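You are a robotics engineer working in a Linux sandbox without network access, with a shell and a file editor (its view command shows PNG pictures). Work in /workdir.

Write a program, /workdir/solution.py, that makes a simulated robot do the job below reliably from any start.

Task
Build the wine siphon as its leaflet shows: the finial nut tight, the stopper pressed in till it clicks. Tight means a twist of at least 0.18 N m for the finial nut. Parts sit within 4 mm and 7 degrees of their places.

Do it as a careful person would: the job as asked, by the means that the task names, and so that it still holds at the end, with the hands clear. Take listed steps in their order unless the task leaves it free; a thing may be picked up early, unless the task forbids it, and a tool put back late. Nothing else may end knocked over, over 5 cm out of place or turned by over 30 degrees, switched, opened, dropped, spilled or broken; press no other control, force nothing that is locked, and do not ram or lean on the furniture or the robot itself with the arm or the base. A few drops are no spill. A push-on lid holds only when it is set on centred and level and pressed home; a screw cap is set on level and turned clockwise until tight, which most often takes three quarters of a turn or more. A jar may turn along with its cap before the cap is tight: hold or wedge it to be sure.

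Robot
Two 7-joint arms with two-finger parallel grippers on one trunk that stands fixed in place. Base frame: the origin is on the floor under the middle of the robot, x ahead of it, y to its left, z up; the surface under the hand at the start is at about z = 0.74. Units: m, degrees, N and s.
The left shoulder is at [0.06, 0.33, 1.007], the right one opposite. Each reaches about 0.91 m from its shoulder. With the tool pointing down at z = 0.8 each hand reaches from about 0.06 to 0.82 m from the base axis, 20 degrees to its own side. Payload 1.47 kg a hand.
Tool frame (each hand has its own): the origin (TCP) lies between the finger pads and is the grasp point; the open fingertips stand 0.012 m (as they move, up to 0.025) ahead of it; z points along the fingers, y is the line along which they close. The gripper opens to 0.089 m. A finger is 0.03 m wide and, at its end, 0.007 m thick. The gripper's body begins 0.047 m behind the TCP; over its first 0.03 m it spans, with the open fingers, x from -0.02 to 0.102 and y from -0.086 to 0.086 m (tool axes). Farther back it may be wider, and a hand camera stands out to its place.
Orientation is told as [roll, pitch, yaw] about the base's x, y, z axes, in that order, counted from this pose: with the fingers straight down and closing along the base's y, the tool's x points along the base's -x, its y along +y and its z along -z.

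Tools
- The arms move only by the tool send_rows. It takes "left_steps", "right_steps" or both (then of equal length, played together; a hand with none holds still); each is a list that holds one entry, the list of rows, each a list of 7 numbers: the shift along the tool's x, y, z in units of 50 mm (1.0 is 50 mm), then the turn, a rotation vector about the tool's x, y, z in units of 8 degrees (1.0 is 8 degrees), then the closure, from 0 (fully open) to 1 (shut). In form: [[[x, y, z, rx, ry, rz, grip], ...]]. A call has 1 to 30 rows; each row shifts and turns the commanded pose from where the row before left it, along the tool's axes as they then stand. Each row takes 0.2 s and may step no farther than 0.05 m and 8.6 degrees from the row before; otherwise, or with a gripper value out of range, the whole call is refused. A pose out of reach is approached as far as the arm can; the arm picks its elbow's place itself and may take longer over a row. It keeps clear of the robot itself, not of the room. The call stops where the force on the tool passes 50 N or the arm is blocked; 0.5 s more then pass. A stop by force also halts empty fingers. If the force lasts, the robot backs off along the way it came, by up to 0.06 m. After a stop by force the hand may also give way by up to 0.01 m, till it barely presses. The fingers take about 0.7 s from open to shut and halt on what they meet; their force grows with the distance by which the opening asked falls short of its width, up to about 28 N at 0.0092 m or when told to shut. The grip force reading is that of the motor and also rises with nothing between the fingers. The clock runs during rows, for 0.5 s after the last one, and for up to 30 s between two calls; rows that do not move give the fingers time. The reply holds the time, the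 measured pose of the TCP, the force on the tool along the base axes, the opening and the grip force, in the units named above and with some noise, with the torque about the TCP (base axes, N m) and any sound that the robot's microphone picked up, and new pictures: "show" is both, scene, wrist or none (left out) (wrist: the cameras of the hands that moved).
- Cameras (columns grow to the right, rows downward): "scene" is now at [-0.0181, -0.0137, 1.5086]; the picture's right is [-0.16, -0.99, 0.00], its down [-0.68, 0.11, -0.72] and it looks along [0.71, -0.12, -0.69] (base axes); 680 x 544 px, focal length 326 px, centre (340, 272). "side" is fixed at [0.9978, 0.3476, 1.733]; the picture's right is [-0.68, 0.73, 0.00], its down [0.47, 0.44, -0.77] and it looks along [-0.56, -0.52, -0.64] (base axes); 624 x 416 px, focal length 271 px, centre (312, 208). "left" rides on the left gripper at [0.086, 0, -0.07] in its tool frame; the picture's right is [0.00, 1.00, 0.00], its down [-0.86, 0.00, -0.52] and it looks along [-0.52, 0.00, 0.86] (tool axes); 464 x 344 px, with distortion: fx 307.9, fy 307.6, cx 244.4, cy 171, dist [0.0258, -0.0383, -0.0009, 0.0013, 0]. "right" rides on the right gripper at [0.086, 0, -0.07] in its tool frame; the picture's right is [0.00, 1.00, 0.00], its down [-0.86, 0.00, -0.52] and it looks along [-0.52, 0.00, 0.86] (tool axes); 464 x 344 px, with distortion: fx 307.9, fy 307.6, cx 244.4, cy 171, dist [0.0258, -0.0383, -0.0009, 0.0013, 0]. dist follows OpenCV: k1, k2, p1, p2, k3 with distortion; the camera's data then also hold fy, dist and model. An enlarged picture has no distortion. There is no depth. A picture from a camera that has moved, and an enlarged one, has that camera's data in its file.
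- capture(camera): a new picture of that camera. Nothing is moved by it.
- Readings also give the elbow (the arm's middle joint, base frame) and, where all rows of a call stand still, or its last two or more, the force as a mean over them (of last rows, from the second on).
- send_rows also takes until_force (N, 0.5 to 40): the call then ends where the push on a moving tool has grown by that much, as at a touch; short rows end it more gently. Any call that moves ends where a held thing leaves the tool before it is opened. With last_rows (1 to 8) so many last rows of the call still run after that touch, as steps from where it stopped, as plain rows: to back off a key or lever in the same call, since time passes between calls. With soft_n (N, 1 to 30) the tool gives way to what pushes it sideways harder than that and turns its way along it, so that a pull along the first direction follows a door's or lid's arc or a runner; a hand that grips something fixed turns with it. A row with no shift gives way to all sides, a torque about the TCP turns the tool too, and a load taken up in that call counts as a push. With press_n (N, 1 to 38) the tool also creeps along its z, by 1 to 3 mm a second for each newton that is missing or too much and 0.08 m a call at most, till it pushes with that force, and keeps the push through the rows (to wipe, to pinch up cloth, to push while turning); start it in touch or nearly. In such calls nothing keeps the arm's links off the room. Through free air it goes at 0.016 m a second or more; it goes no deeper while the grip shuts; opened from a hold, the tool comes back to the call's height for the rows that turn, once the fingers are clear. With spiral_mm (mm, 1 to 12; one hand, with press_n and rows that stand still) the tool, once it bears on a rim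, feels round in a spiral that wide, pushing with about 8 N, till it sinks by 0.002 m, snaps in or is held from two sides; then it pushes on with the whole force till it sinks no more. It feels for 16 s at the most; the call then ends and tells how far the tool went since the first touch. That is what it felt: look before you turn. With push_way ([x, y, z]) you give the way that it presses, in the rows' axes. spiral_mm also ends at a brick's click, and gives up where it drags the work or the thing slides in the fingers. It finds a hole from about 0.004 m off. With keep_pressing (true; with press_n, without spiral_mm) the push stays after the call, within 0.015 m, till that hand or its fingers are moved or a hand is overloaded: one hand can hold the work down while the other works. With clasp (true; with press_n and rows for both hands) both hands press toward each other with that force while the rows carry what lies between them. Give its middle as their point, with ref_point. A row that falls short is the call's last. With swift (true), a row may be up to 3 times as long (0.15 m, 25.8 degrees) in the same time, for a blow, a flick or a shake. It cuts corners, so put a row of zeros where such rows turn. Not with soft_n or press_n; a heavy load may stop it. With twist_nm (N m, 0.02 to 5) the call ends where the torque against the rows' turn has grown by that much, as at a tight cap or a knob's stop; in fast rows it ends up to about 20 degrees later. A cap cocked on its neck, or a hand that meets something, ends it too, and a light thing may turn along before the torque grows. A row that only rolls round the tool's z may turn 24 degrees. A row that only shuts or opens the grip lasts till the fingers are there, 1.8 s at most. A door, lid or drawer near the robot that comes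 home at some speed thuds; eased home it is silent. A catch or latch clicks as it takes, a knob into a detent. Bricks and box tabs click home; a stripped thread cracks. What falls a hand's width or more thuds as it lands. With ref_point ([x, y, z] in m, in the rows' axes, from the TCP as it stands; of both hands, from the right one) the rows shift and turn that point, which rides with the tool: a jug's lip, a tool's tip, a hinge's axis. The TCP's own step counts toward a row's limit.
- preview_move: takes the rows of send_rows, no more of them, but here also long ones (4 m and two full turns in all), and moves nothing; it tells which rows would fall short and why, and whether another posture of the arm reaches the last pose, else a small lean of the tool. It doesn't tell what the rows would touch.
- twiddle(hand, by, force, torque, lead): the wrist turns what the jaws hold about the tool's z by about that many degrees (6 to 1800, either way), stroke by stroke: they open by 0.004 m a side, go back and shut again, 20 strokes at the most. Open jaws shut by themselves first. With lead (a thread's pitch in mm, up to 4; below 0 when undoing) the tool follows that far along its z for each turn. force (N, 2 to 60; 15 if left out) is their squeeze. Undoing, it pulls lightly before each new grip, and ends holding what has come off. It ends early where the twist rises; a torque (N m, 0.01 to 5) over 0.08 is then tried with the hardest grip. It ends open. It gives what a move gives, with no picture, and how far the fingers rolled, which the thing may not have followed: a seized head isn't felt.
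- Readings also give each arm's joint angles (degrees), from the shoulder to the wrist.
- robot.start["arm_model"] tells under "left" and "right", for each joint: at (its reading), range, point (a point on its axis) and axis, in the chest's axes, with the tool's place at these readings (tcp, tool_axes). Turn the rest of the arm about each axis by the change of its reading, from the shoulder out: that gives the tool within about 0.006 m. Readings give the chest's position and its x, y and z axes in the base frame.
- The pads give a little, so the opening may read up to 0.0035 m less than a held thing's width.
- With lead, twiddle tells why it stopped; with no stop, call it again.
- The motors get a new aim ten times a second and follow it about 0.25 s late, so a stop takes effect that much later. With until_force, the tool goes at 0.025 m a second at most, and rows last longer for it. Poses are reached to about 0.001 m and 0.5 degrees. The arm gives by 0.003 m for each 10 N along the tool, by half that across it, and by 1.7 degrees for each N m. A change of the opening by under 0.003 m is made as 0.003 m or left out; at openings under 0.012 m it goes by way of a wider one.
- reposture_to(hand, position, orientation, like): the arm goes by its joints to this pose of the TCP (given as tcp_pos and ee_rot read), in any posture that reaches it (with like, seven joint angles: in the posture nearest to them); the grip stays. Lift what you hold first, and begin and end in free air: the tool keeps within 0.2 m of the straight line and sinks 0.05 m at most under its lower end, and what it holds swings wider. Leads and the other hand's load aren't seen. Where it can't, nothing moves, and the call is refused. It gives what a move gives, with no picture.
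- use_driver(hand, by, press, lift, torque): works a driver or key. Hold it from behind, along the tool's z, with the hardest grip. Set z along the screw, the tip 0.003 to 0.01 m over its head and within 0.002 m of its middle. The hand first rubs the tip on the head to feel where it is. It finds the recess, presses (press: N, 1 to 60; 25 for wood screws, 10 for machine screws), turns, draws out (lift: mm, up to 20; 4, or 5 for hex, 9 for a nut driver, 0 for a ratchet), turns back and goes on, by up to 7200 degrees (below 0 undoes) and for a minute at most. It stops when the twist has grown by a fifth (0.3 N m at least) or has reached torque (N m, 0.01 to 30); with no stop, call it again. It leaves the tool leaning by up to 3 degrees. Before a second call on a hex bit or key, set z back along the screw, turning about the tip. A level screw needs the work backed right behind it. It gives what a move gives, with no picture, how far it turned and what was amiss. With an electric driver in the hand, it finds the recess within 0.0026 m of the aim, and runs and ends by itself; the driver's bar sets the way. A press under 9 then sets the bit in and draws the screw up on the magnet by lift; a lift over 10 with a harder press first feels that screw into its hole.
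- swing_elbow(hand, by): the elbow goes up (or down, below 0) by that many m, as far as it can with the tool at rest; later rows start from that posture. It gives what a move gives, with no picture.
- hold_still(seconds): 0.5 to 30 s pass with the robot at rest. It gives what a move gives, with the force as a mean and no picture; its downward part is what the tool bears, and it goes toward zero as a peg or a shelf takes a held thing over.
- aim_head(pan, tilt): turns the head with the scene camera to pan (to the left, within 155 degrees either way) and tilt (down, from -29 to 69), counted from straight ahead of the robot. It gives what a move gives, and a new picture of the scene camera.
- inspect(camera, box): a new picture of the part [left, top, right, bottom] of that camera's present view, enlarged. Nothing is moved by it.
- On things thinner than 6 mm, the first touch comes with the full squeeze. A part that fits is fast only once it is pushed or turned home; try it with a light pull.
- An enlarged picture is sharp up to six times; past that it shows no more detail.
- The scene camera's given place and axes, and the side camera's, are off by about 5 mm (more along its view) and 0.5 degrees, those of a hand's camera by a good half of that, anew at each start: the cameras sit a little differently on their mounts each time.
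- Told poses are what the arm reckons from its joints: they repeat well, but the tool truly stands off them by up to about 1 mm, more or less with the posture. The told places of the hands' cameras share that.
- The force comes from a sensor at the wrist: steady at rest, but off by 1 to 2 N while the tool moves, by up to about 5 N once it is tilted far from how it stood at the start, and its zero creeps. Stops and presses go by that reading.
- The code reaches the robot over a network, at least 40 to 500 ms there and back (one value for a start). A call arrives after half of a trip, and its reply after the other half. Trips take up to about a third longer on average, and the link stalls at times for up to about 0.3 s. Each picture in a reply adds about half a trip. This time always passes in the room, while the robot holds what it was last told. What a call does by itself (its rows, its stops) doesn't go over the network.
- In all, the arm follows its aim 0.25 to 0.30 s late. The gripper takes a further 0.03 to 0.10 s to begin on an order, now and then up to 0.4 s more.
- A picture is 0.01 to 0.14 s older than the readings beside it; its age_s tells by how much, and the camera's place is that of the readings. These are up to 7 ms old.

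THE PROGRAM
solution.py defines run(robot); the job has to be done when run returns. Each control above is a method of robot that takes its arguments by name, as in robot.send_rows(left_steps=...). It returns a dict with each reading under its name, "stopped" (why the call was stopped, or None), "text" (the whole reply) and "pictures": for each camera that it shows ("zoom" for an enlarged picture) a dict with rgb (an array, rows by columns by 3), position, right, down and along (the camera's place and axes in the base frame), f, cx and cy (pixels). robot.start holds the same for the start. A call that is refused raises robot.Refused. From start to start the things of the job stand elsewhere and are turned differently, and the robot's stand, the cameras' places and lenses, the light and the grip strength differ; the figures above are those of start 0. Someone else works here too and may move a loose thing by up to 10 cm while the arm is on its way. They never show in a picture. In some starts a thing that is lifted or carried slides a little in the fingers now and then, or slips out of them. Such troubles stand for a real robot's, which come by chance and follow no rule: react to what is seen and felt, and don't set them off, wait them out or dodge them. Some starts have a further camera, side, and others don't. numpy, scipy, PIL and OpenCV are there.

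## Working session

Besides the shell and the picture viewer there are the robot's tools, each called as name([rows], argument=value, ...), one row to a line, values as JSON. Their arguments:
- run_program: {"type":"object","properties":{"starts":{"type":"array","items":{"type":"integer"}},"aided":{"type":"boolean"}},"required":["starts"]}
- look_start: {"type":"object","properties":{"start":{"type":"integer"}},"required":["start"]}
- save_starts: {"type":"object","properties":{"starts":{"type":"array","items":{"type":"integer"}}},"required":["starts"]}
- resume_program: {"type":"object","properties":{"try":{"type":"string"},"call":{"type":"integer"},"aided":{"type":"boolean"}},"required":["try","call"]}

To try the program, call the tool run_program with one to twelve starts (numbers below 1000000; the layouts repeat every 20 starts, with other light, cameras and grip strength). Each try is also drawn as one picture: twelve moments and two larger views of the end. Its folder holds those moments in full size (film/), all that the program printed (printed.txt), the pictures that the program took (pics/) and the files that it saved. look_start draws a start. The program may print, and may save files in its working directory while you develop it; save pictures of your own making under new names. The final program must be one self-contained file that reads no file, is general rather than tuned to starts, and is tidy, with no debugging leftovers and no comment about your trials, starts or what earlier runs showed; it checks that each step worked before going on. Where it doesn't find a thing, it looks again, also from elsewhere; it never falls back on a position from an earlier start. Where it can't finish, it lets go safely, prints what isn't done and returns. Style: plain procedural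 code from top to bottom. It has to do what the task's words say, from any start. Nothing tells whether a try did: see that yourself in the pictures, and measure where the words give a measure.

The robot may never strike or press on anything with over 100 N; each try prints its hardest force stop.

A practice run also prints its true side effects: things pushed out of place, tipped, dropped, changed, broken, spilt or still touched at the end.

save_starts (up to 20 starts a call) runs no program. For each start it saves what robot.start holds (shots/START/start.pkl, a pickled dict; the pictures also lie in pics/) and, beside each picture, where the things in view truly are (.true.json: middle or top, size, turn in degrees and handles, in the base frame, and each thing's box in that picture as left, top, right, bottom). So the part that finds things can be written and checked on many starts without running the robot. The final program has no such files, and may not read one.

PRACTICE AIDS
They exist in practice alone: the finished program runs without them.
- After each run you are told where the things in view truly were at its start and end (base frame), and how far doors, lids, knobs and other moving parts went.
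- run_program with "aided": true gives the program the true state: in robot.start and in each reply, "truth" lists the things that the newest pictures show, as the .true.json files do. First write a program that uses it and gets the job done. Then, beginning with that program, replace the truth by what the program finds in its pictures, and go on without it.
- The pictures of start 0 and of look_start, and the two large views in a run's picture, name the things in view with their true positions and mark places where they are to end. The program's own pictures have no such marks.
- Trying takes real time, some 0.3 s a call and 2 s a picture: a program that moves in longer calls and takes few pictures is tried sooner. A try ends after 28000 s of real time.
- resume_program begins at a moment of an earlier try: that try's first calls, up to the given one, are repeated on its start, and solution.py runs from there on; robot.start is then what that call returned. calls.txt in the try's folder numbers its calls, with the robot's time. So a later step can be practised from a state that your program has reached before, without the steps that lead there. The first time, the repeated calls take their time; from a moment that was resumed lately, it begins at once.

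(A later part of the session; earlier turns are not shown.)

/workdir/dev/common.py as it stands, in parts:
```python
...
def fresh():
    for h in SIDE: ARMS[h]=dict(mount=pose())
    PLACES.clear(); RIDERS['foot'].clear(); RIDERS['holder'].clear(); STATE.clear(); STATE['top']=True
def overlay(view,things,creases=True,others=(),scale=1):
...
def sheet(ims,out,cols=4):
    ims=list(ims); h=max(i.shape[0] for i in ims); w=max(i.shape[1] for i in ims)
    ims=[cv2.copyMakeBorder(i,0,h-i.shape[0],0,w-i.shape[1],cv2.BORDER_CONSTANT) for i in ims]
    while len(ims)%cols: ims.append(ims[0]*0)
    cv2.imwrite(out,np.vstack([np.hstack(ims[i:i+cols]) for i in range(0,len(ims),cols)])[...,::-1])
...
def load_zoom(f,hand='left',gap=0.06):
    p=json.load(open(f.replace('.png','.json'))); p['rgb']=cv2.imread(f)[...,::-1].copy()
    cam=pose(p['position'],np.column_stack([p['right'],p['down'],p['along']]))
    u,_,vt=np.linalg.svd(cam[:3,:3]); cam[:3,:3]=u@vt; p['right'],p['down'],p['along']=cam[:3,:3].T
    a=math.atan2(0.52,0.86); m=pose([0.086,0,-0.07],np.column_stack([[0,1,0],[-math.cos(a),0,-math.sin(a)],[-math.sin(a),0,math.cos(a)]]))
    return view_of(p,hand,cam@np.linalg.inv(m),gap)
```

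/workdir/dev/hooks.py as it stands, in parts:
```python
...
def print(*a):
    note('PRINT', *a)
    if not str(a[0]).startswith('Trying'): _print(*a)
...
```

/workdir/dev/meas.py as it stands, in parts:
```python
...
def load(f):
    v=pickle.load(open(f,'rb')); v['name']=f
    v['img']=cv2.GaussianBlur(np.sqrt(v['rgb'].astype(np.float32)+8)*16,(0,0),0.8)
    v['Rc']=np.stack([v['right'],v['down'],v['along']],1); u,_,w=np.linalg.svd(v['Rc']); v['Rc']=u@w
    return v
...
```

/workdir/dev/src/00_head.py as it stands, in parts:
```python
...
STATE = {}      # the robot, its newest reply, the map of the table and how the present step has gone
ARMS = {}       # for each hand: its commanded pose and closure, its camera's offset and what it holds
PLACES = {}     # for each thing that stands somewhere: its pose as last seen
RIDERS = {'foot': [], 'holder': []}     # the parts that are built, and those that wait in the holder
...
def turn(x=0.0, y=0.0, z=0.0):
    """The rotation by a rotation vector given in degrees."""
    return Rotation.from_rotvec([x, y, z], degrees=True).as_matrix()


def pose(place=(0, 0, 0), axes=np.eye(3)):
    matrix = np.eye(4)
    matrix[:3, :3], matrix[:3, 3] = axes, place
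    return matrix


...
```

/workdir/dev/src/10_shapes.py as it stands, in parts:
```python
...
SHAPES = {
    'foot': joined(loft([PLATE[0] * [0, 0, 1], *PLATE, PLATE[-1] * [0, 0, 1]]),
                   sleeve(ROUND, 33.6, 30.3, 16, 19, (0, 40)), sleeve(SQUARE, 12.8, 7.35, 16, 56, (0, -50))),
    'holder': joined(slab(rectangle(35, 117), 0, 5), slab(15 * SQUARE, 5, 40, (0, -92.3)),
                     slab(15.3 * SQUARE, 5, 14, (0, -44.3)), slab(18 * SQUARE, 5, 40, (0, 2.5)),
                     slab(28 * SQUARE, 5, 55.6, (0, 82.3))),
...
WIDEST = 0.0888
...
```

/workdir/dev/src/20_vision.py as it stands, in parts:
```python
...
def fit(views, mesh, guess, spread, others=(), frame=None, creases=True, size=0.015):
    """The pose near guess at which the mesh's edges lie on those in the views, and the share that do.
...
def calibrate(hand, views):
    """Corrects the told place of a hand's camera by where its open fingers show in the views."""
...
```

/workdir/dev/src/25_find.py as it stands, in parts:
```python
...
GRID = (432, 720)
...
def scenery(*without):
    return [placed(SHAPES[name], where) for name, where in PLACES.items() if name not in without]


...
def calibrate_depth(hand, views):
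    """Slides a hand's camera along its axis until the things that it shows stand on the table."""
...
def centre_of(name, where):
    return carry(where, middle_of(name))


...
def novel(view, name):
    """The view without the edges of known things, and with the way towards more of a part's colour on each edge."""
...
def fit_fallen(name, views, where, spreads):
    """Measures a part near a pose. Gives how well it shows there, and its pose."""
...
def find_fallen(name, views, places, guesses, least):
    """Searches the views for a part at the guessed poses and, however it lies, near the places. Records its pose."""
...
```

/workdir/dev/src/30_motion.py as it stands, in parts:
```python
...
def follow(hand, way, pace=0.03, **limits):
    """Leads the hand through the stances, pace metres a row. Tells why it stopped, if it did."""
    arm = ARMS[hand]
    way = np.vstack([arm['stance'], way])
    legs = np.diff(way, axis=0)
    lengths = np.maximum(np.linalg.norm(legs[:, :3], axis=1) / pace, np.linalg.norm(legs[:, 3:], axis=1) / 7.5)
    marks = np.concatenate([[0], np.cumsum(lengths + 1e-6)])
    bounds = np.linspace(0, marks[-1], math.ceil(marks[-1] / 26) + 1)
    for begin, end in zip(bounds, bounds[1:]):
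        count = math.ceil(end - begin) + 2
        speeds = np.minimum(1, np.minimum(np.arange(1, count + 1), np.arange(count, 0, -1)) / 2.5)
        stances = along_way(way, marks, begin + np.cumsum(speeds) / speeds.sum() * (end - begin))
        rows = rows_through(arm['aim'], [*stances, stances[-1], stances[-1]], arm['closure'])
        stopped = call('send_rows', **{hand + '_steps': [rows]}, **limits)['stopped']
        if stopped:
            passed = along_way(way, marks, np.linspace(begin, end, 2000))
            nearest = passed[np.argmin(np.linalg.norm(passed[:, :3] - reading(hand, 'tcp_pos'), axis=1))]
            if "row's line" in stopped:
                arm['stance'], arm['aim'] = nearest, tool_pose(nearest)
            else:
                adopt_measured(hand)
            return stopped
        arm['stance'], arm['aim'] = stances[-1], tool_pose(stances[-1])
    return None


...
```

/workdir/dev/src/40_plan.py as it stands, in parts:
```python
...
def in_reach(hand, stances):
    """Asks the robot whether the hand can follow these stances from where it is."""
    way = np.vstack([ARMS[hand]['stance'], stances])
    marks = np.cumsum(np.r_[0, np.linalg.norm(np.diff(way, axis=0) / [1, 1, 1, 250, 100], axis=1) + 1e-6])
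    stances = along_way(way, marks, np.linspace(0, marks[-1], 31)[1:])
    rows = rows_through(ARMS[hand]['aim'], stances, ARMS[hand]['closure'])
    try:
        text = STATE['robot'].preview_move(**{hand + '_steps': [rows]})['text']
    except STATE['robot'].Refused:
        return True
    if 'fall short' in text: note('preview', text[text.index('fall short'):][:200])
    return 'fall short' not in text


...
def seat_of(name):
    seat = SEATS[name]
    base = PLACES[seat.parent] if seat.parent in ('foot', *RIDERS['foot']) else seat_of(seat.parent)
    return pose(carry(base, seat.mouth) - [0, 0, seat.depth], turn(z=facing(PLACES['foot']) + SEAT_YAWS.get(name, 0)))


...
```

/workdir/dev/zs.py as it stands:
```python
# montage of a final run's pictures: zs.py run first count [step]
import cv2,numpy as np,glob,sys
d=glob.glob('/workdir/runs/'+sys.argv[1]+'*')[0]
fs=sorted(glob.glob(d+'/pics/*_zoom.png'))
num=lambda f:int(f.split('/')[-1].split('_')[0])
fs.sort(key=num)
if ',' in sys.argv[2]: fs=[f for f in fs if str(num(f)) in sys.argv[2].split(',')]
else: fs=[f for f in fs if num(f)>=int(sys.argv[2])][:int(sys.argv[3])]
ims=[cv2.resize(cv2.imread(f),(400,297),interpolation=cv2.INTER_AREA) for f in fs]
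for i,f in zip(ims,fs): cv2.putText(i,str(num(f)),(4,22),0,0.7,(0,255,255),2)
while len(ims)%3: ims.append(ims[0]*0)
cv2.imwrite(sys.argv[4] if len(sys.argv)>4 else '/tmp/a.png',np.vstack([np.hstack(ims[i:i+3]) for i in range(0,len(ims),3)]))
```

run_program(starts=[8212,8213,8214,8215,8216,8217,8218,8219,8220,8221,8222,8226])

```text
start 8212: the program ran to its end; ended at 759 s after 305 calls; force stops 0; side effects: none; picture: runs/049_start8212/film.png
truly, at the start (base frame, m): copper drip dish middle [0.472, 0.171, 0.747], turned 105.0 degrees; stoneware tasting cup middle [0.438, 0.386, 0.764], turned 104.0 degrees; square iron post middle [0.612, 0.176, 0.813], turned -85.0 degrees; ring arm middle [0.536, -0.323, 0.746], turned 117.0 degrees; iron vine leaf middle [0.506, -0.155, 0.746], turned 126.0 degrees; cork ring middle [0.532, -0.457, 0.749], turned -159.0 degrees; siphon flask middle [0.598, 0.35, 0.823], turned 95.0 degrees; ice tube middle [0.604, 0.271, 0.786], turned 95.0 degrees; finial nut middle [0.426, -0.316, 0.753], turned -158.0 degrees; tube stopper middle [0.608, 0.224, 0.757], turned 95.0 degrees; parts holder middle [0.604, 0.268, 0.768], turned -85.0 degrees; siphon foot middle [0.58, 0.01, 0.768], turned -90.0 degrees; tap leaflet middle [0.761, 0.23, 0.873], turned 90.0 degrees
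truly, at the end (base frame, m): copper drip dish middle [0.581, 0.05, 0.763], turned 105.0 degrees; stoneware tasting cup middle [0.579, 0.049, 0.784], turned 104.0 degrees; square iron post middle [0.58, -0.039, 0.824], turned -90.0 degrees; ring arm middle [0.58, 0.017, 0.863], turned -90.0 degrees; iron vine leaf middle [0.579, -0.064, 0.876], turned -91.0 degrees; cork ring middle [0.58, 0.05, 0.87], turned -129.0 degrees; siphon flask middle [0.581, 0.05, 0.906], turned 91.0 degrees; ice tube middle [0.58, 0.05, 0.954], turned 60.0 degrees; finial nut middle [0.58, -0.038, 0.899], turned -101.0 degrees; tube stopper middle [0.58, 0.051, 0.998], turned 76.0 degrees; basket pin middle [0.635, -0.52, 0.769], turned 90.0 degrees; parts holder middle [0.604, 0.268, 0.768], turned -85.0 degrees; basket pin middle [0.635, -0.57, 0.769], turned 90.0 degrees
The siphon is built.

start 8213: the program ran to its end; ended at 777 s after 270 calls; force stops 0; side effects: none; picture: runs/049_start8213/film.png
truly, at the start (base frame, m): copper drip dish middle [0.517, -0.016, 0.747], turned -135.0 degrees; stoneware tasting cup middle [0.497, 0.148, 0.764], turned -34.0 degrees; square iron post middle [0.653, 0.145, 0.813], turned -92.0 degrees; ring arm middle [0.673, -0.293, 0.746], turned -61.0 degrees; iron vine leaf middle [0.514, -0.2, 0.746], turned 18.0 degrees; cork ring middle [0.497, -0.337, 0.749], turned 166.0 degrees; siphon flask middle [0.658, 0.32, 0.823], turned 88.0 degrees; ice tube middle [0.656, 0.24, 0.786], turned 88.0 degrees; finial nut middle [0.601, -0.182, 0.753], turned -174.0 degrees; tube stopper middle [0.654, 0.193, 0.757], turned 88.0 degrees; parts holder middle [0.656, 0.238, 0.768], turned -92.0 degrees; siphon foot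 middle [0.63, -0.04, 0.768], turned -90.0 degrees
truly, at the end (base frame, m): copper drip dish middle [0.629, 0.0, 0.763], turned -136.0 degrees; stoneware tasting cup middle [0.629, -0.002, 0.784], turned -39.0 degrees; square iron post middle [0.66, 0.138, 0.811], turned 0.0 degrees; ring arm middle [0.673, -0.293, 0.746], turned -61.0 degrees; iron vine leaf middle [0.514, -0.2, 0.746], turned 18.0 degrees; cork ring middle [0.497, -0.337, 0.749], turned 166.0 degrees; siphon flask middle [0.658, 0.32, 0.823], turned 88.0 degrees; ice tube middle [0.656, 0.24, 0.786], turned 88.0 degrees; finial nut middle [0.464, -0.268, 0.757], turned -10.0 degrees; tube stopper middle [0.654, 0.193, 0.757], turned 88.0 degrees
Trying again, as the left hand was stopped: stopped in row 11 (left hand): the held thing left the tool; the commanded pose is now the measured one.
Trying again, as the post is not where it should be.
Trying again, as no hand can take the post.
Trying again, as no hand can take the post.
Trying again, as no hand can take the post.
Trying again, as no hand can take the post.
Trying again, as no hand can take the post.
Trying again, as no hand can take the post.
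Trying again, as no hand can take the post.
Giving up, as the post could not be set in its place.
Not done: post, arm, leaf, nut, cork, flask, tube, stopper.

start 8214: the program ran to its end; ended at 747 s after 286 calls; force stops 0; side effects: none; picture: runs/049_start8214/film.png
truly, at the start (base frame, m): copper drip dish middle [0.461, 0.216, 0.747], turned 92.0 degrees; stoneware tasting cup middle [0.48, 0.339, 0.764], turned -66.0 degrees; square iron post middle [0.591, 0.2, 0.813], turned -92.0 degrees; ring arm middle [0.52, -0.224, 0.746], turned -20.0 degrees; iron vine leaf middle [0.466, 0.07, 0.746], turned 98.0 degrees; cork ring middle [0.632, -0.37, 0.749], turned -119.0 degrees; siphon flask middle [0.597, 0.375, 0.823], turned 88.0 degrees; ice tube middle [0.594, 0.295, 0.786], turned 88.0 degrees; finial nut middle [0.442, -0.363, 0.753], turned -45.0 degrees; tube stopper middle [0.592, 0.248, 0.757], turned 88.0 degrees; siphon foot middle [0.58, 0.06, 0.768], turned -90.0 degrees; parts holder middle [0.594, 0.292, 0.768], turned -92.0 degrees; siphon leaflet middle [0.811, -0.189, 0.873], turned -94.0 degrees; basket pin middle [0.635, -0.47, 0.769], turned 90.0 degrees; tap leaflet middle [0.761, 0.28, 0.873], turned 90.0 degrees
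truly, at the end (base frame, m): copper drip dish middle [0.581, 0.1, 0.763], turned 92.0 degrees; stoneware tasting cup middle [0.579, 0.099, 0.784], turned -65.0 degrees; square iron post middle [0.58, 0.011, 0.824], turned -90.0 degrees; ring arm middle [0.58, 0.066, 0.863], turned -90.0 degrees; iron vine leaf middle [0.58, -0.014, 0.876], turned -90.0 degrees; cork ring middle [0.58, 0.1, 0.87], turned -110.0 degrees; siphon flask middle [0.581, 0.1, 0.906], turned 75.0 degrees; ice tube middle [0.58, 0.1, 0.954], turned 76.0 degrees; finial nut middle [0.58, 0.012, 0.899], turned -149.0 degrees; tube stopper middle [0.58, 0.101, 0.998], turned 90.0 degrees; parts holder middle [0.594, 0.292, 0.768], turned -92.0 degrees; basket pin middle [0.635, -0.47, 0.769], turned 90.0 degrees; basket pin middle [0.635, -0.52, 0.769], turned 90.0 degrees; pin block middle [0.635, -0.495, 0.751], turned 90.0 degrees
The siphon is built.

start 8215: the program ran to its end; ended at 779 s after 306 calls; force stops 0; side effects: none; picture: runs/049_start8215/film.png
truly, at the start (base frame, m): copper drip dish middle [0.405, 0.075, 0.747], turned -122.0 degrees; stoneware tasting cup middle [0.383, 0.193, 0.764], turned -143.0 degrees; square iron post middle [0.483, 0.25, 0.813], turned -104.0 degrees; ring arm middle [0.539, -0.19, 0.746], turned 83.0 degrees; iron vine leaf middle [0.384, -0.239, 0.746], turned 172.0 degrees; cork ring middle [0.434, -0.413, 0.749], turned -177.0 degrees; siphon flask middle [0.525, 0.42, 0.823], turned 76.0 degrees; ice tube middle [0.506, 0.342, 0.786], turned 76.0 degrees; finial nut middle [0.438, -0.103, 0.753], turned -84.0 degrees; tube stopper middle [0.494, 0.297, 0.757], turned 76.0 degrees; parts holder middle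 [0.505, 0.34, 0.768], turned -104.0 degrees; siphon foot middle [0.53, 0.06, 0.768], turned -90.0 degrees; tap leaflet middle [0.711, 0.28, 0.873], turned 90.0 degrees; siphon leaflet middle [0.748, -0.188, 0.873], turned -78.0 degrees
truly, at the end (base frame, m): copper drip dish middle [0.531, 0.1, 0.763], turned -122.0 degrees; stoneware tasting cup middle [0.53, 0.1, 0.784], turned -143.0 degrees; square iron post middle [0.53, 0.011, 0.824], turned -90.0 degrees; ring arm middle [0.53, 0.066, 0.863], turned -90.0 degrees; iron vine leaf middle [0.529, -0.014, 0.876], turned -91.0 degrees; cork ring middle [0.531, 0.1, 0.87], turned -147.0 degrees; siphon flask middle [0.53, 0.099, 0.906], turned 75.0 degrees; ice tube middle [0.53, 0.1, 0.954], turned 75.0 degrees; finial nut middle [0.529, 0.012, 0.899], turned -91.0 degrees; tube stopper middle [0.53, 0.1, 0.998], turned 75.0 degrees; parts holder middle [0.505, 0.34, 0.768], turned -104.0 degrees; basket pin middle [0.585, -0.47, 0.769], turned 90.0 degrees; basket pin middle [0.585, -0.52, 0.769], turned 90.0 degrees; pin block middle [0.585, -0.495, 0.751], turned 90.0 degrees; spindle wing nut middle [0.585, -0.62, 0.752], turned 90.0 degrees
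The siphon is built.

start 8216: the program ran to its end; ended at 789 s after 308 calls; force stops 0; side effects: none; picture: runs/049_start8216/film.png
truly, at the start (base frame, m): copper drip dish middle [0.365, 0.309, 0.747], turned -164.0 degrees; stoneware tasting cup middle [0.344, -0.078, 0.764], turned -164.0 degrees; square iron post middle [0.474, 0.148, 0.813], turned -95.0 degrees; ring arm middle [0.468, -0.331, 0.746], turned -158.0 degrees; iron vine leaf middle [0.352, 0.113, 0.746], turned -160.0 degrees; cork ring middle [0.405, -0.201, 0.749], turned -134.0 degrees; siphon flask middle [0.49, 0.322, 0.823], turned 85.0 degrees; ice tube middle [0.483, 0.242, 0.786], turned 85.0 degrees; finial nut middle [0.326, -0.248, 0.753], turned 46.0 degrees; tube stopper middle [0.479, 0.195, 0.757], turned 85.0 degrees; siphon foot middle [0.48, -0.04, 0.768], turned -90.0 degrees; parts holder middle [0.482, 0.24, 0.768], turned -95.0 degrees; tap leaflet middle [0.661, 0.18, 0.873], turned 90.0 degrees; siphon leaflet middle [0.695, -0.277, 0.873], turned -101.0 degrees
truly, at the end (base frame, m): copper drip dish middle [0.48, 0.0, 0.763], turned -165.0 degrees; stoneware tasting cup middle [0.479, 0.0, 0.784], turned -165.0 degrees; square iron post middle [0.48, -0.089, 0.824], turned -90.0 degrees; ring arm middle [0.48, -0.033, 0.863], turned -90.0 degrees; iron vine leaf middle [0.48, -0.114, 0.876], turned -90.0 degrees; siphon flask middle [0.48, 0.0, 0.906], turned 75.0 degrees; ice tube middle [0.479, 0.001, 0.954], turned 76.0 degrees; finial nut middle [0.48, -0.088, 0.899], turned -93.0 degrees; tube stopper middle [0.479, 0.002, 0.998], turned 45.0 degrees; parts holder middle [0.482, 0.24, 0.768], turned -95.0 degrees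; basket pin middle [0.535, -0.57, 0.769], turned 90.0 degrees; basket pin middle [0.535, -0.62, 0.769], turned 90.0 degrees; pin block middle [0.535, -0.595, 0.751], turned 90.0 degrees
The siphon is built.

start 8217: the program ran to its end; ended at 902 s after 343 calls; force stops 0; side effects: none; picture: runs/049_start8217/film.png
truly, at the start (base frame, m): copper drip dish middle [0.407, 0.07, 0.747], turned 99.0 degrees; stoneware tasting cup middle [0.436, 0.168, 0.764], turned -171.0 degrees; square iron post middle [0.53, 0.117, 0.813], turned -104.0 degrees; ring arm middle [0.561, -0.294, 0.746], turned 54.0 degrees; iron vine leaf middle [0.447, -0.047, 0.746], turned -161.0 degrees; cork ring middle [0.457, -0.52, 0.749], turned -35.0 degrees; siphon flask middle [0.572, 0.287, 0.823], turned 76.0 degrees; ice tube middle [0.553, 0.209, 0.786], turned 76.0 degrees; finial nut middle [0.484, -0.168, 0.753], turned 179.0 degrees; tube stopper middle [0.542, 0.164, 0.757], turned 76.0 degrees; parts holder middle [0.552, 0.207, 0.768], turned -104.0 degrees; siphon foot middle [0.58, -0.09, 0.768], turned -90.0 degrees; tap leaflet middle [0.761, 0.13, 0.873], turned 90.0 degrees; siphon leaflet middle [0.785, -0.332, 0.873], turned -92.0 degrees
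truly, at the end (base frame, m): copper drip dish middle [0.58, -0.05, 0.763], turned 84.0 degrees; stoneware tasting cup middle [0.579, -0.05, 0.784], turned -165.0 degrees; square iron post middle [0.58, -0.139, 0.824], turned -90.0 degrees; ring arm middle [0.581, -0.083, 0.863], turned -91.0 degrees; iron vine leaf middle [0.58, -0.164, 0.876], turned -91.0 degrees; cork ring middle [0.58, -0.05, 0.87], turned -4.0 degrees; siphon flask middle [0.579, -0.049, 0.906], turned 31.0 degrees; ice tube middle [0.58, -0.05, 0.954], turned 30.0 degrees; finial nut middle [0.58, -0.138, 0.899], turned -109.0 degrees; tube stopper middle [0.58, -0.05, 0.998], turned 75.0 degrees; parts holder middle [0.552, 0.207, 0.768], turned -104.0 degrees
Trying again, as the nut is not where it should be.
The siphon is built.

start 8218: the program ran to its end; ended at 734 s after 289 calls; force stops 0; side effects: none; picture: runs/049_start8218/film.png
truly, at the start (base frame, m): copper drip dish middle [0.507, -0.02, 0.747], turned 36.0 degrees; stoneware tasting cup middle [0.512, 0.402, 0.764], turned -108.0 degrees; square iron post middle [0.615, 0.211, 0.813], turned -87.0 degrees; ring arm middle [0.605, -0.218, 0.746], turned -124.0 degrees; iron vine leaf middle [0.541, 0.097, 0.746], turned -98.0 degrees; cork ring middle [0.615, -0.357, 0.749], turned 39.0 degrees; siphon flask middle [0.607, 0.386, 0.823], turned 93.0 degrees; ice tube middle [0.61, 0.306, 0.786], turned 93.0 degrees; finial nut middle [0.495, -0.157, 0.753], turned -96.0 degrees; tube stopper middle [0.613, 0.259, 0.757], turned 93.0 degrees; parts holder middle [0.611, 0.303, 0.768], turned -87.0 degrees; siphon foot middle [0.68, 0.01, 0.768], turned -90.0 degrees
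truly, at the end (base frame, m): copper drip dish middle [0.681, 0.05, 0.763], turned 36.0 degrees; stoneware tasting cup middle [0.68, 0.05, 0.784], turned -139.0 degrees; square iron post middle [0.68, -0.039, 0.824], turned -90.0 degrees; ring arm middle [0.681, 0.016, 0.863], turned -91.0 degrees; iron vine leaf middle [0.679, -0.064, 0.876], turned -91.0 degrees; cork ring middle [0.68, 0.05, 0.87], turned -7.0 degrees; siphon flask middle [0.68, 0.05, 0.906], turned 136.0 degrees; ice tube middle [0.681, 0.05, 0.954], turned 59.0 degrees; finial nut middle [0.68, -0.038, 0.899], turned 138.0 degrees; tube stopper middle [0.681, 0.051, 0.998], turned 150.0 degrees; parts holder middle [0.61, 0.303, 0.768], turned -87.0 degrees
The siphon is built.

start 8219: the program ran to its end; ended at 828 s after 328 calls; force stops 0; side effects: none; picture: runs/049_start8219/film.png
truly, at the start (base frame, m): copper drip dish middle [0.382, -0.051, 0.747], turned -32.0 degrees; stoneware tasting cup middle [0.405, 0.109, 0.764], turned 43.0 degrees; square iron post middle [0.505, 0.199, 0.813], turned -94.0 degrees; ring arm middle [0.47, -0.285, 0.746], turned 179.0 degrees; iron vine leaf middle [0.398, -0.165, 0.746], turned 106.0 degrees; cork ring middle [0.436, -0.456, 0.749], turned -21.0 degrees; siphon flask middle [0.518, 0.374, 0.823], turned 86.0 degrees; ice tube middle [0.512, 0.294, 0.786], turned 86.0 degrees; finial nut middle [0.587, -0.361, 0.753], turned 161.0 degrees; tube stopper middle [0.508, 0.247, 0.757], turned 86.0 degrees; parts holder middle [0.512, 0.291, 0.768], turned -94.0 degrees; siphon foot middle [0.53, 0.01, 0.768], turned -90.0 degrees; tap leaflet middle [0.711, 0.23, 0.873], turned 90.0 degrees; siphon leaflet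 middle [0.754, -0.229, 0.873], turned -97.0 degrees; basket pin middle [0.585, -0.52, 0.769], turned 90.0 degrees
truly, at the end (base frame, m): copper drip dish middle [0.53, 0.05, 0.763], turned -32.0 degrees; stoneware tasting cup middle [0.529, 0.049, 0.784], turned 44.0 degrees; square iron post middle [0.53, -0.039, 0.824], turned -90.0 degrees; ring arm middle [0.53, 0.017, 0.863], turned -90.0 degrees; iron vine leaf middle [0.53, -0.064, 0.876], turned -91.0 degrees; cork ring middle [0.531, 0.05, 0.87], turned -37.0 degrees; siphon flask middle [0.531, 0.049, 0.906], turned 61.0 degrees; ice tube middle [0.53, 0.05, 0.954], turned 74.0 degrees; finial nut middle [0.53, -0.038, 0.899], turned -84.0 degrees; tube stopper middle [0.53, 0.051, 0.998], turned 45.0 degrees; parts holder middle [0.512, 0.291, 0.768], turned -94.0 degrees; basket pin middle [0.585, -0.52, 0.769], turned 90.0 degrees; basket pin middle [0.585, -0.57, 0.769], turned 90.0 degrees; pin block middle [0.585, -0.545, 0.751], turned 90.0 degrees
Trying again, as the arm is not where it should be.
The siphon is built.

start 8220: the program ran to its end; ended at 760 s after 319 calls; force stops 0; side effects: none; picture: runs/049_start8220/film.png
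truly, at the start (base frame, m): copper drip dish middle [0.495, -0.07, 0.747], turned -24.0 degrees; stoneware tasting cup middle [0.498, 0.073, 0.764], turned 38.0 degrees; square iron post middle [0.633, 0.108, 0.813], turned -96.0 degrees; ring arm middle [0.644, -0.285, 0.746], turned 11.0 degrees; iron vine leaf middle [0.508, -0.331, 0.746], turned 18.0 degrees; cork ring middle [0.671, -0.467, 0.749], turned -94.0 degrees; siphon flask middle [0.65, 0.282, 0.823], turned 84.0 degrees; ice tube middle [0.642, 0.202, 0.786], turned 84.0 degrees; finial nut middle [0.503, -0.183, 0.753], turned -90.0 degrees; siphon foot middle [0.63, -0.09, 0.768], turned -90.0 degrees; siphon leaflet middle [0.844, -0.341, 0.873], turned -86.0 degrees
truly, at the end (base frame, m): copper drip dish middle [0.631, -0.049, 0.763], turned -24.0 degrees; stoneware tasting cup middle [0.63, -0.048, 0.784], turned 39.0 degrees; square iron post middle [0.63, -0.139, 0.824], turned -90.0 degrees; ring arm middle [0.631, -0.083, 0.863], turned -90.0 degrees; iron vine leaf middle [0.63, -0.164, 0.876], turned -91.0 degrees; cork ring middle [0.631, -0.05, 0.87], turned -93.0 degrees; siphon flask middle [0.632, -0.051, 0.906], turned 31.0 degrees; ice tube middle [0.631, -0.051, 0.954], turned 44.0 degrees; finial nut middle [0.631, -0.138, 0.899], turned -107.0 degrees; tube stopper middle [0.632, -0.051, 0.998], turned -1.0 degrees
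The siphon is built.

start 8221: the program ran to its end; ended at 878 s after 333 calls; force stops 0; side effects: none; picture: runs/049_start8221/film.png
truly, at the start (base frame, m): copper drip dish middle [0.387, 0.002, 0.747], turned 103.0 degrees; stoneware tasting cup middle [0.384, 0.266, 0.764], turned -7.0 degrees; square iron post middle [0.555, 0.157, 0.813], turned -88.0 degrees; ring arm middle [0.578, -0.22, 0.746], turned -100.0 degrees; iron vine leaf middle [0.422, -0.166, 0.746], turned -92.0 degrees; cork ring middle [0.436, -0.497, 0.749], turned 156.0 degrees; siphon flask middle [0.55, 0.332, 0.823], turned 92.0 degrees; ice tube middle [0.552, 0.252, 0.786], turned 92.0 degrees; finial nut middle [0.629, -0.352, 0.753], turned 172.0 degrees; tube stopper middle [0.554, 0.205, 0.757], turned 92.0 degrees; parts holder middle [0.553, 0.249, 0.768], turned -88.0 degrees; tap leaflet middle [0.711, 0.23, 0.873], turned 90.0 degrees; siphon foot middle [0.53, 0.01, 0.768], turned -90.0 degrees; siphon leaflet middle [0.781, -0.24, 0.873], turned -88.0 degrees; basket pin middle [0.585, -0.52, 0.769], turned 90.0 degrees
truly, at the end (base frame, m): copper drip dish middle [0.53, 0.05, 0.763], turned 103.0 degrees; stoneware tasting cup middle [0.529, 0.049, 0.784], turned -7.0 degrees; square iron post middle [0.53, -0.039, 0.824], turned -90.0 degrees; ring arm middle [0.53, 0.017, 0.863], turned -91.0 degrees; iron vine leaf middle [0.53, -0.064, 0.876], turned -90.0 degrees; cork ring middle [0.53, 0.05, 0.87], turned -160.0 degrees; siphon flask middle [0.531, 0.049, 0.906], turned 90.0 degrees; ice tube middle [0.529, 0.049, 0.954], turned 76.0 degrees; finial nut middle [0.53, -0.038, 0.899], turned -136.0 degrees; tube stopper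 middle [0.529, 0.05, 0.998], turned 31.0 degrees; basket pin middle [0.585, -0.52, 0.769], turned 90.0 degrees; parts holder middle [0.552, 0.249, 0.768], turned -88.0 degrees; basket pin middle [0.585, -0.57, 0.769], turned 90.0 degrees; pin block middle [0.585, -0.545, 0.751], turned 90.0 degrees
The siphon is built.

start 8222: the program ran to its end; ended at 840 s after 302 calls; force stops 0; side effects: none; picture: runs/049_start8222/film.png
truly, at the start (base frame, m): copper drip dish middle [0.354, 0.126, 0.747], turned 99.0 degrees; stoneware tasting cup middle [0.424, 0.245, 0.764], turned 48.0 degrees; square iron post middle [0.51, 0.129, 0.813], turned -95.0 degrees; ring arm middle [0.403, -0.231, 0.746], turned 96.0 degrees; iron vine leaf middle [0.389, -0.059, 0.746], turned 163.0 degrees; cork ring middle [0.454, -0.498, 0.749], turned 151.0 degrees; siphon flask middle [0.524, 0.303, 0.823], turned 85.0 degrees; ice tube middle [0.517, 0.223, 0.786], turned 85.0 degrees; finial nut middle [0.508, -0.378, 0.753], turned -90.0 degrees; tube stopper middle [0.514, 0.176, 0.757], turned 85.0 degrees; parts holder middle [0.517, 0.221, 0.768], turned -95.0 degrees; siphon foot middle [0.53, -0.09, 0.768], turned -90.0 degrees; tap leaflet middle [0.711, 0.13, 0.873], turned 90.0 degrees; siphon leaflet middle [0.707, -0.348, 0.873], turned -88.0 degrees
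truly, at the end (base frame, m): copper drip dish middle [0.53, -0.05, 0.763], turned 99.0 degrees; stoneware tasting cup middle [0.53, -0.051, 0.784], turned 47.0 degrees; square iron post middle [0.53, -0.139, 0.824], turned -90.0 degrees; ring arm middle [0.53, -0.083, 0.863], turned -91.0 degrees; iron vine leaf middle [0.529, -0.164, 0.876], turned -91.0 degrees; cork ring middle [0.53, -0.05, 0.87], turned -164.0 degrees; siphon flask middle [0.529, -0.05, 0.906], turned 75.0 degrees; ice tube middle [0.529, -0.05, 0.954], turned 45.0 degrees; finial nut middle [0.53, -0.138, 0.899], turned -164.0 degrees; tube stopper middle [0.529, -0.049, 0.998], turned 45.0 degrees; parts holder middle [0.517, 0.221, 0.768], turned -95.0 degrees; basket pin middle [0.585, -0.62, 0.769], turned 90.0 degrees; siphon leaflet middle [0.707, -0.348, 0.873], turned -88.0 degrees
The siphon is built.

start 8226: the program ran to its end; ended at 911 s after 333 calls; force stops 0; side effects: none; picture: runs/049_start8226/film.png
truly, at the start (base frame, m): copper drip dish middle [0.564, -0.093, 0.747], turned 139.0 degrees; stoneware tasting cup middle [0.546, 0.088, 0.764], turned -152.0 degrees; square iron post middle [0.665, 0.106, 0.813], turned -98.0 degrees; ring arm middle [0.71, -0.474, 0.746], turned -24.0 degrees; iron vine leaf middle [0.587, -0.281, 0.746], turned 91.0 degrees; cork ring middle [0.741, -0.278, 0.749], turned -59.0 degrees; siphon flask middle [0.688, 0.279, 0.823], turned 82.0 degrees; ice tube middle [0.678, 0.2, 0.786], turned 82.0 degrees; finial nut middle [0.645, -0.379, 0.753], turned 23.0 degrees; tube stopper middle [0.672, 0.154, 0.757], turned 82.0 degrees; siphon foot middle [0.68, -0.09, 0.768], turned -90.0 degrees
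truly, at the end (base frame, m): copper drip dish middle [0.681, -0.05, 0.763], turned 139.0 degrees; stoneware tasting cup middle [0.678, -0.05, 0.784], turned -150.0 degrees; square iron post middle [0.68, -0.139, 0.824], turned -90.0 degrees; ring arm middle [0.68, -0.083, 0.863], turned -91.0 degrees; iron vine leaf middle [0.68, -0.164, 0.876], turned -91.0 degrees; cork ring middle [0.681, -0.05, 0.87], turned -13.0 degrees; siphon flask middle [0.68, -0.051, 0.906], turned 30.0 degrees; ice tube middle [0.681, -0.051, 0.954], turned 121.0 degrees; finial nut middle [0.68, -0.138, 0.899], turned 16.0 degrees; tube stopper middle [0.681, -0.05, 0.998], turned 108.0 degrees
Trying again, as the left hand was stopped: stopped in row 6 (left hand): the held thing left the tool; the commanded pose is now the measured one.
The siphon is built.
```

```bash
cd /workdir/dev; ls /workdir/runs/049_start8213/pics | grep zoom.png | tr '\n' ' '; grep -n "" /workdir/runs/049_start8213/calls.txt | sed -n '85,270p' | cut -d: -f2 | tr '\n' ';' | sed 's/send_rows/s/g; s/inspect/I/g; s/preview_move/P/g'
```

```text
005_zoom.png 008_zoom.png 012_zoom.png 014_zoom.png 018_zoom.png 021_zoom.png 025_zoom.png 027_zoom.png 034_zoom.png 036_zoom.png 044_zoom.png 054_zoom.png 057_zoom.png 060_zoom.png 068_zoom.png 079_zoom.png 082_zoom.png 085_zoom.png 095_zoom.png 098_zoom.png 103_zoom.png 108_zoom.png 110_zoom.png 117_zoom.png 120_zoom.png 125_zoom.png 129_zoom.png 131_zoom.png 141_zoom.png 144_zoom.png 146_zoom.png 149_zoom.png 151_zoom.png 153_zoom.png 157_zoom.png 159_zoom.png 169_zoom.png 178_zoom.png 181_zoom.png 183_zoom.png 185_zoom.png 191_zoom.png 193_zoom.png 195_zoom.png 199_zoom.png 201_zoom.png 207_zoom.png 212_zoom.png 214_zoom.png 219_zoom.png 221_zoom.png 224_zoom.png 228_zoom.png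 230_zoom.png 232_zoom.png 234_zoom.png 237_zoom.png 239_zoom.png 241_zoom.png 244_zoom.png 248_zoom.png 250_zoom.png 252_zoom.png 260_zoom.png 262_zoom.png 264_zoom.png 269_zoom.png 271_zoom.png 273_zoom.png 279_zoom.png 281_zoom.png 283_zoom.png 288_zoom.png 291_zoom.png 293_zoom.png 298_zoom.png 300_zoom.png 302_zoom.png 308_zoom.png 310_zoom.png 312_zoom.png 85 201.5 s I;86 204.0 s s;87 204.2 s I;88 206.5 s s;89 208.3 s s;90 211.6 s s;91 213.9 s s;92 218.0 s s;93 218.3 s I;94 221.0 s s;95 221.3 s I;96 223.9 s s;97 226.8 s s;98 228.2 s s;99 231.0 s s;100 231.3 s I;101 232.1 s P;102 235.4 s s;103 235.7 s I;104 238.5 s s;105 238.8 s I;106 241.1 s s;107 246.5 s s;108 247.9 s s;109 250.9 s s;110 252.1 s s;111 254.4 s s;112 256.4 s s;113 260.5 s s;114 260.8 s I;115 264.2 s s;116 264.5 s I;117 268.0 s s;118 268.3 s I;119 300.1 s s;120 300.4 s I;121 303.8 s s;122 304.1 s I;123 307.5 s s;124 307.8 s I;125 329.9 s P;126 332.5 s s;127 332.7 s I;128 335.6 s s;129 335.8 s I;130 338.0 s s;131 339.8 s s;132 341.5 s s;133 343.3 s s;134 346.9 s s;135 348.3 s s;136 351.2 s s;137 356.6 s s;138 356.9 s I;139 359.6 s s;140 361.4 s s;141 362.9 s s;142 364.5 s s;143 365.9 s s;144 369.9 s s;145 371.8 s s;146 372.1 s I;147 372.8 s P;148 376.2 s s;149 376.4 s I;150 379.9 s s;151 380.1 s I;152 383.6 s s;153 383.9 s I;154 408.9 s s;155 414.5 s s;156 415.8 s hold_still;157 417.6 s s;158 417.9 s I;159 421.4 s s;160 421.6 s I;161 425.1 s s;162 425.3 s I;163 448.1 s P;164 452.0 s s;165 452.3 s I;166 454.9 s s;167 455.2 s I;168 457.6 s s;169 461.1 s s;170 462.7 s s;171 464.2 s s;172 467.1 s s;173 467.4 s I;174 473.5 s s;175 473.8 s P;176 478.6 s s;177 478.8 s I;178 481.6 s s;179 481.9 s I;180 483.8 s s;181 485.1 s s;182 488.2 s s;183 492.4 s s;184 492.7 s I;185 496.1 s s;186 496.4 s I;187 499.9 s s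;188 500.1 s I;189 529.8 s s;190 532.3 s s;191 532.6 s I;192 536.0 s s;193 536.3 s I;194 539.3 s s;195 539.6 s I;196 543.1 s s;197 543.4 s I;198 546.6 s s;199 549.1 s s;200 549.4 s I;201 552.8 s s;202 553.1 s I;203 556.1 s s;204 556.4 s I;205 559.8 s s;206 560.1 s I;207 563.3 s s;208 597.7 s s;209 598.0 s I;210 601.5 s s;211 601.8 s I;212 605.2 s s;213 605.5 s I;214 617.1 s s;215 621.5 s reposture_to;216 623.4 s s;217 624.6 s s;218 627.6 s s;219 632.2 s s;220 632.5 s I;221 635.9 s s;222 636.2 s I;223 639.7 s s;224 640.0 s I;225 648.4 s s;226 649.7 s s;227 652.8 s s;228 657.5 s s;229 657.8 s I;230 661.3 s s;231 661.6 s I;232 665.0 s s;233 665.3 s I;234 674.1 s s;235 675.3 s s;236 678.4 s s;237 683.1 s s;238 683.3 s I;239 686.8 s s;240 687.1 s I;241 690.5 s s;242 690.8 s I;243 699.1 s s;244 700.3 s s;245 703.5 s s;246 708.2 s s;247 708.5 s I;248 711.9 s s;249 712.1 s I;250 715.6 s s;251 715.9 s I;252 724.8 s s;253 726.0 s s;254 729.1 s s;255 733.9 s s;256 734.2 s I;257 737.7 s s;258 738.0 s I;259 741.4 s s;260 741.7 s I;261 748.7 s s;262 749.9 s s;263 753.0 s s;264 757.8 s s;265 758.1 s I;266 761.6 s s;267 761.9 s I;268 765.3 s s;269 765.5 s I;270 777.3 s s;
```

```bash
cd /workdir/dev; python3 zs.py 049_start8213 131,141,149,157,159,169,178,181,185,191,199,201,207,212,214,219,248,260
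```

```text
(no output)
```

View /tmp/a.png

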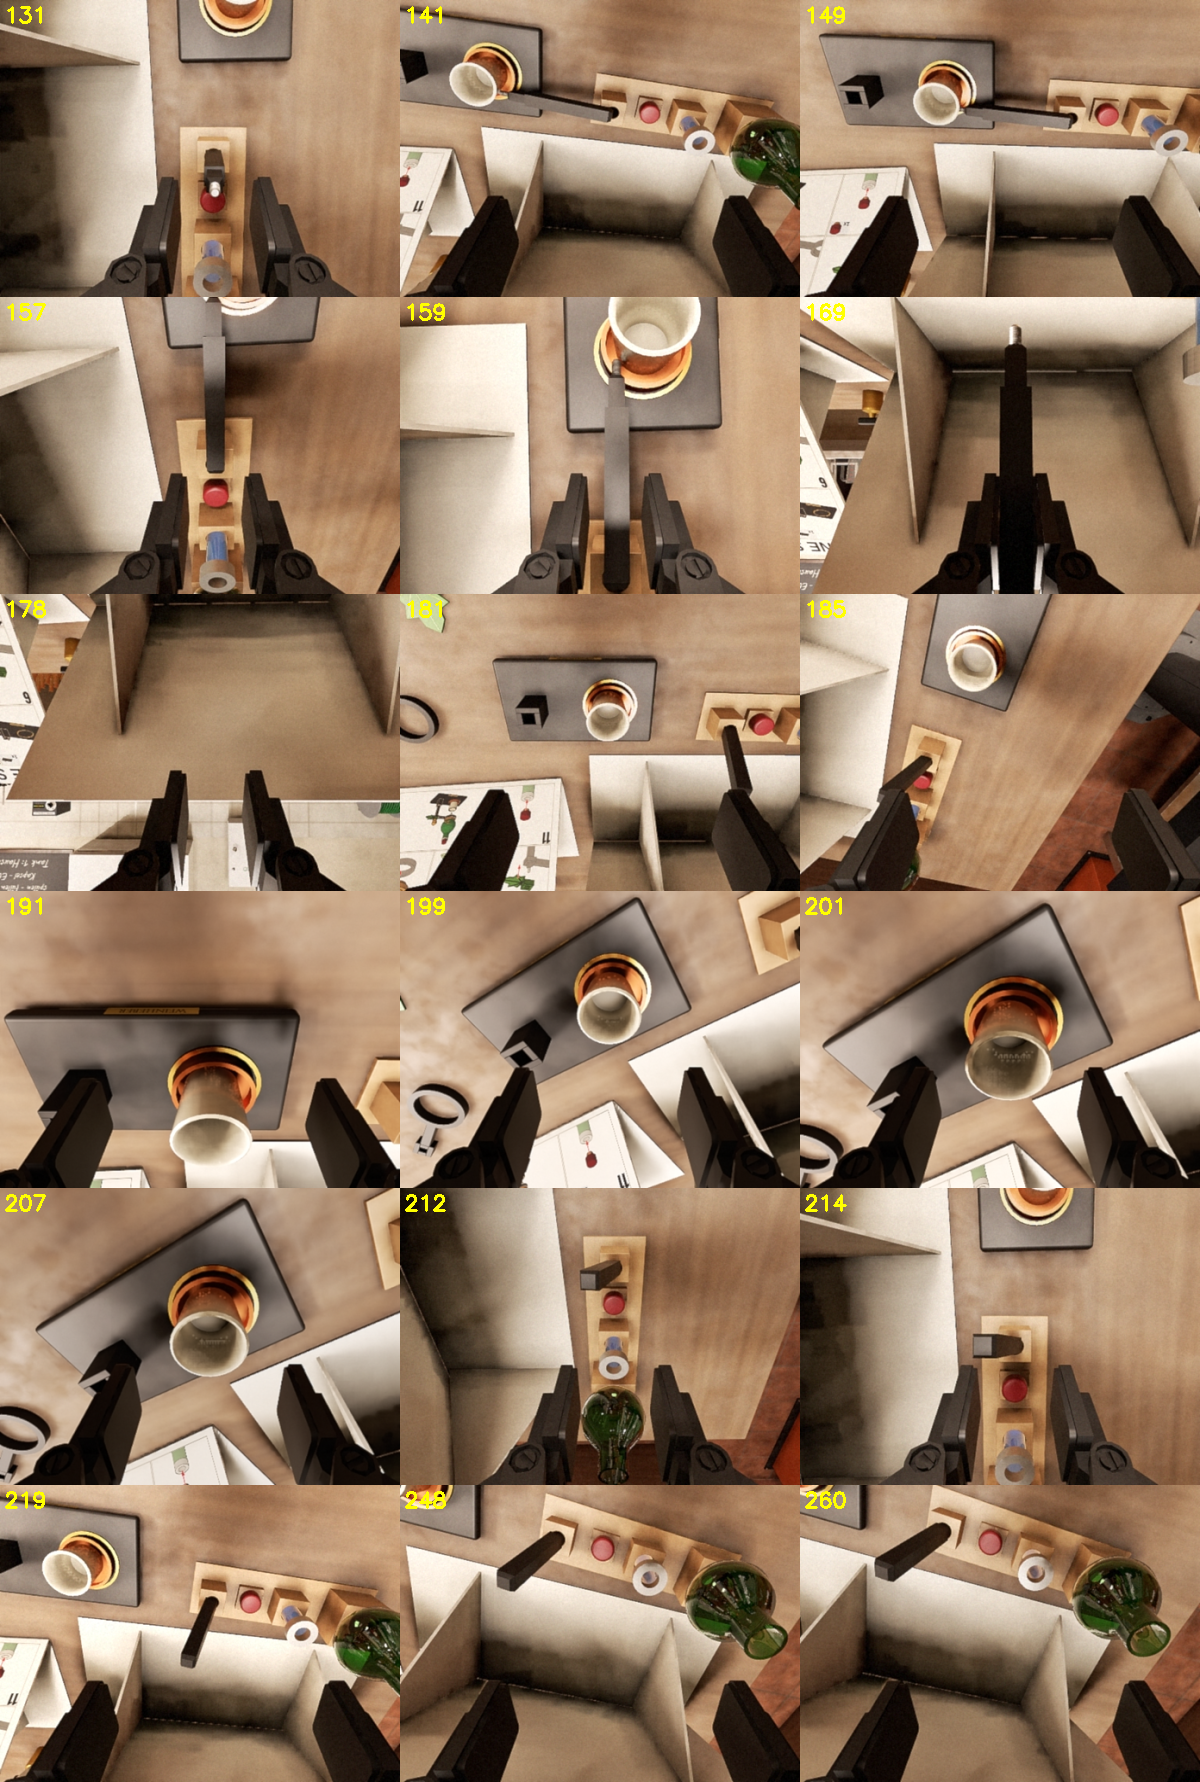

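```bash
cd /workdir/dev; cat > t_ends.py <<'E'
exec(open('/workdir/dev/common.py').read())
d='/workdir/runs/049_start8213/pics/%03d_zoom.png'
fresh()
vs={'left':[load_zoom(d%n,'left',WIDEST) for n in (5,8,12,14)],'right':[load_zoom(d%n,'right',WIDEST) for n in (18,21,25,27)]}
for h in vs: calibrate(h,vs[h])
P,STATE['foreign'],STATE['free'],STATE['wood']=pickle.load(open('/workdir/runs/046_start613/world2.pkl','rb')); PLACES.update(P)
STATE['top']=np.ones(GRID,bool)
RIDERS['foot']+=['dish','cup']; RIDERS['holder']+=['stopper','tube','flask']
for n in RIDERS['foot']: PLACES[n]=seat_of(n)
calibrate_depth('left',vs['left'])
def flipped(w): return w@pose([0,0,0.135],turn(x=180))
def show(w): return centre_of('post',w).round(3).tolist(), w[:3,2].round(2).tolist()
for ns,pl in (((141,144,146),(0.65,0.11)),((149,151,153),(0.65,0.09))):
    views=[load_zoom(d%n,'left',WIDEST) for n in ns]
    t=time.time(); find_fallen('post',views,[np.array(pl)],[],0.5); w=PLACES['post']; print(ns,show(w),time.time()-t)
    nv=[novel(v,'post') for v in views]
    for x in (w,flipped(w)):
        for sp in ([(3,3,4,6,6,6),(1,1,2,3,3,3)],[(6,6,3,3,3,3),(1,1,2,3,3,3)]):
            m,y=fit_fallen('post',nv,x,sp); print('   ',round(m,2),show(y))
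if w[1,2]<0: w=flipped(w)
pickle.dump((w,dict(PLACES),ARMS['left']['mount']),open('/tmp/ends.pkl','wb'))
others=[m[1] for m in scenery('post')]
ims=[]
for ns in ((157,),(159,),(157,159)):
    views=[load_zoom(d%n,'left',0.034) for n in ns]
    for x in (w,flipped(w)):
        y,s=fit(views,SHAPES['post'],x,(3,6,1,1,1,2),others,pose(centre_of('post',x)))
        print(ns,round(s,2),show(y)); ims.append(overlay(views[-1],[(SHAPES['post'],y)],others=others))
sheet(ims[:4],'/tmp/a.png',2)
E
time python3 t_ends.py
```

```text
mount left 0.73 [-2.  -0.8 -0. ]
mount right 0.71 [ 1.4  2.4 -0.8]
depth left [-3.8 -1.  -0.4 -0.4 -0.2 -0.2  0.1  0.2  0.3  0.3  0.5 13.  22. ]
fallen post [(0.95, [0.652, 0.078, 0.778], 97), (0.94, [0.652, 0.082, 0.778], 98)] []
(141, 144, 146) ([0.652, 0.078, 0.778], [-0.04, -0.99, -0.12]) 13.803141593933105
    0.99 ([0.652, 0.078, 0.778], [-0.04, -0.99, -0.12])
    0.99 ([0.652, 0.078, 0.778], [-0.04, -0.99, -0.12])
    0.74 ([0.651, 0.076, 0.78], [0.03, 0.99, 0.12])
    0.79 ([0.652, 0.09, 0.782], [0.03, 0.99, 0.11])
fallen post [(0.89, [0.651, 0.079, 0.78], 97), (0.89, [0.651, 0.093, 0.782], 89)] []
(149, 151, 153) ([0.651, 0.079, 0.78], [-0.03, -0.99, -0.13]) 12.837441444396973
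    0.94 ([0.651, 0.079, 0.78], [-0.03, -0.99, -0.13])
    0.94 ([0.651, 0.079, 0.78], [-0.03, -0.99, -0.13])
    0.75 ([0.651, 0.081, 0.781], [0.04, 0.99, 0.1])
    0.8 ([0.651, 0.091, 0.782], [0.03, 0.99, 0.12])
(157,) 0.56 ([0.651, 0.091, 0.781], [0.03, 0.99, 0.13])
(157,) 0.79 ([0.651, 0.078, 0.78], [-0.03, -0.99, -0.13])
(159,) 0.53 ([0.651, 0.09, 0.78], [0.03, 0.99, 0.13])
(159,) 0.72 ([0.651, 0.077, 0.78], [-0.04, -0.99, -0.14])
(157, 159) 0.49 ([0.651, 0.079, 0.781], [0.04, 0.99, 0.13])
(157, 159) 0.75 ([0.651, 0.078, 0.781], [-0.03, -0.99, -0.13])
real	0m32.308s
user	1m0.569s
sys	0m0.615s
```

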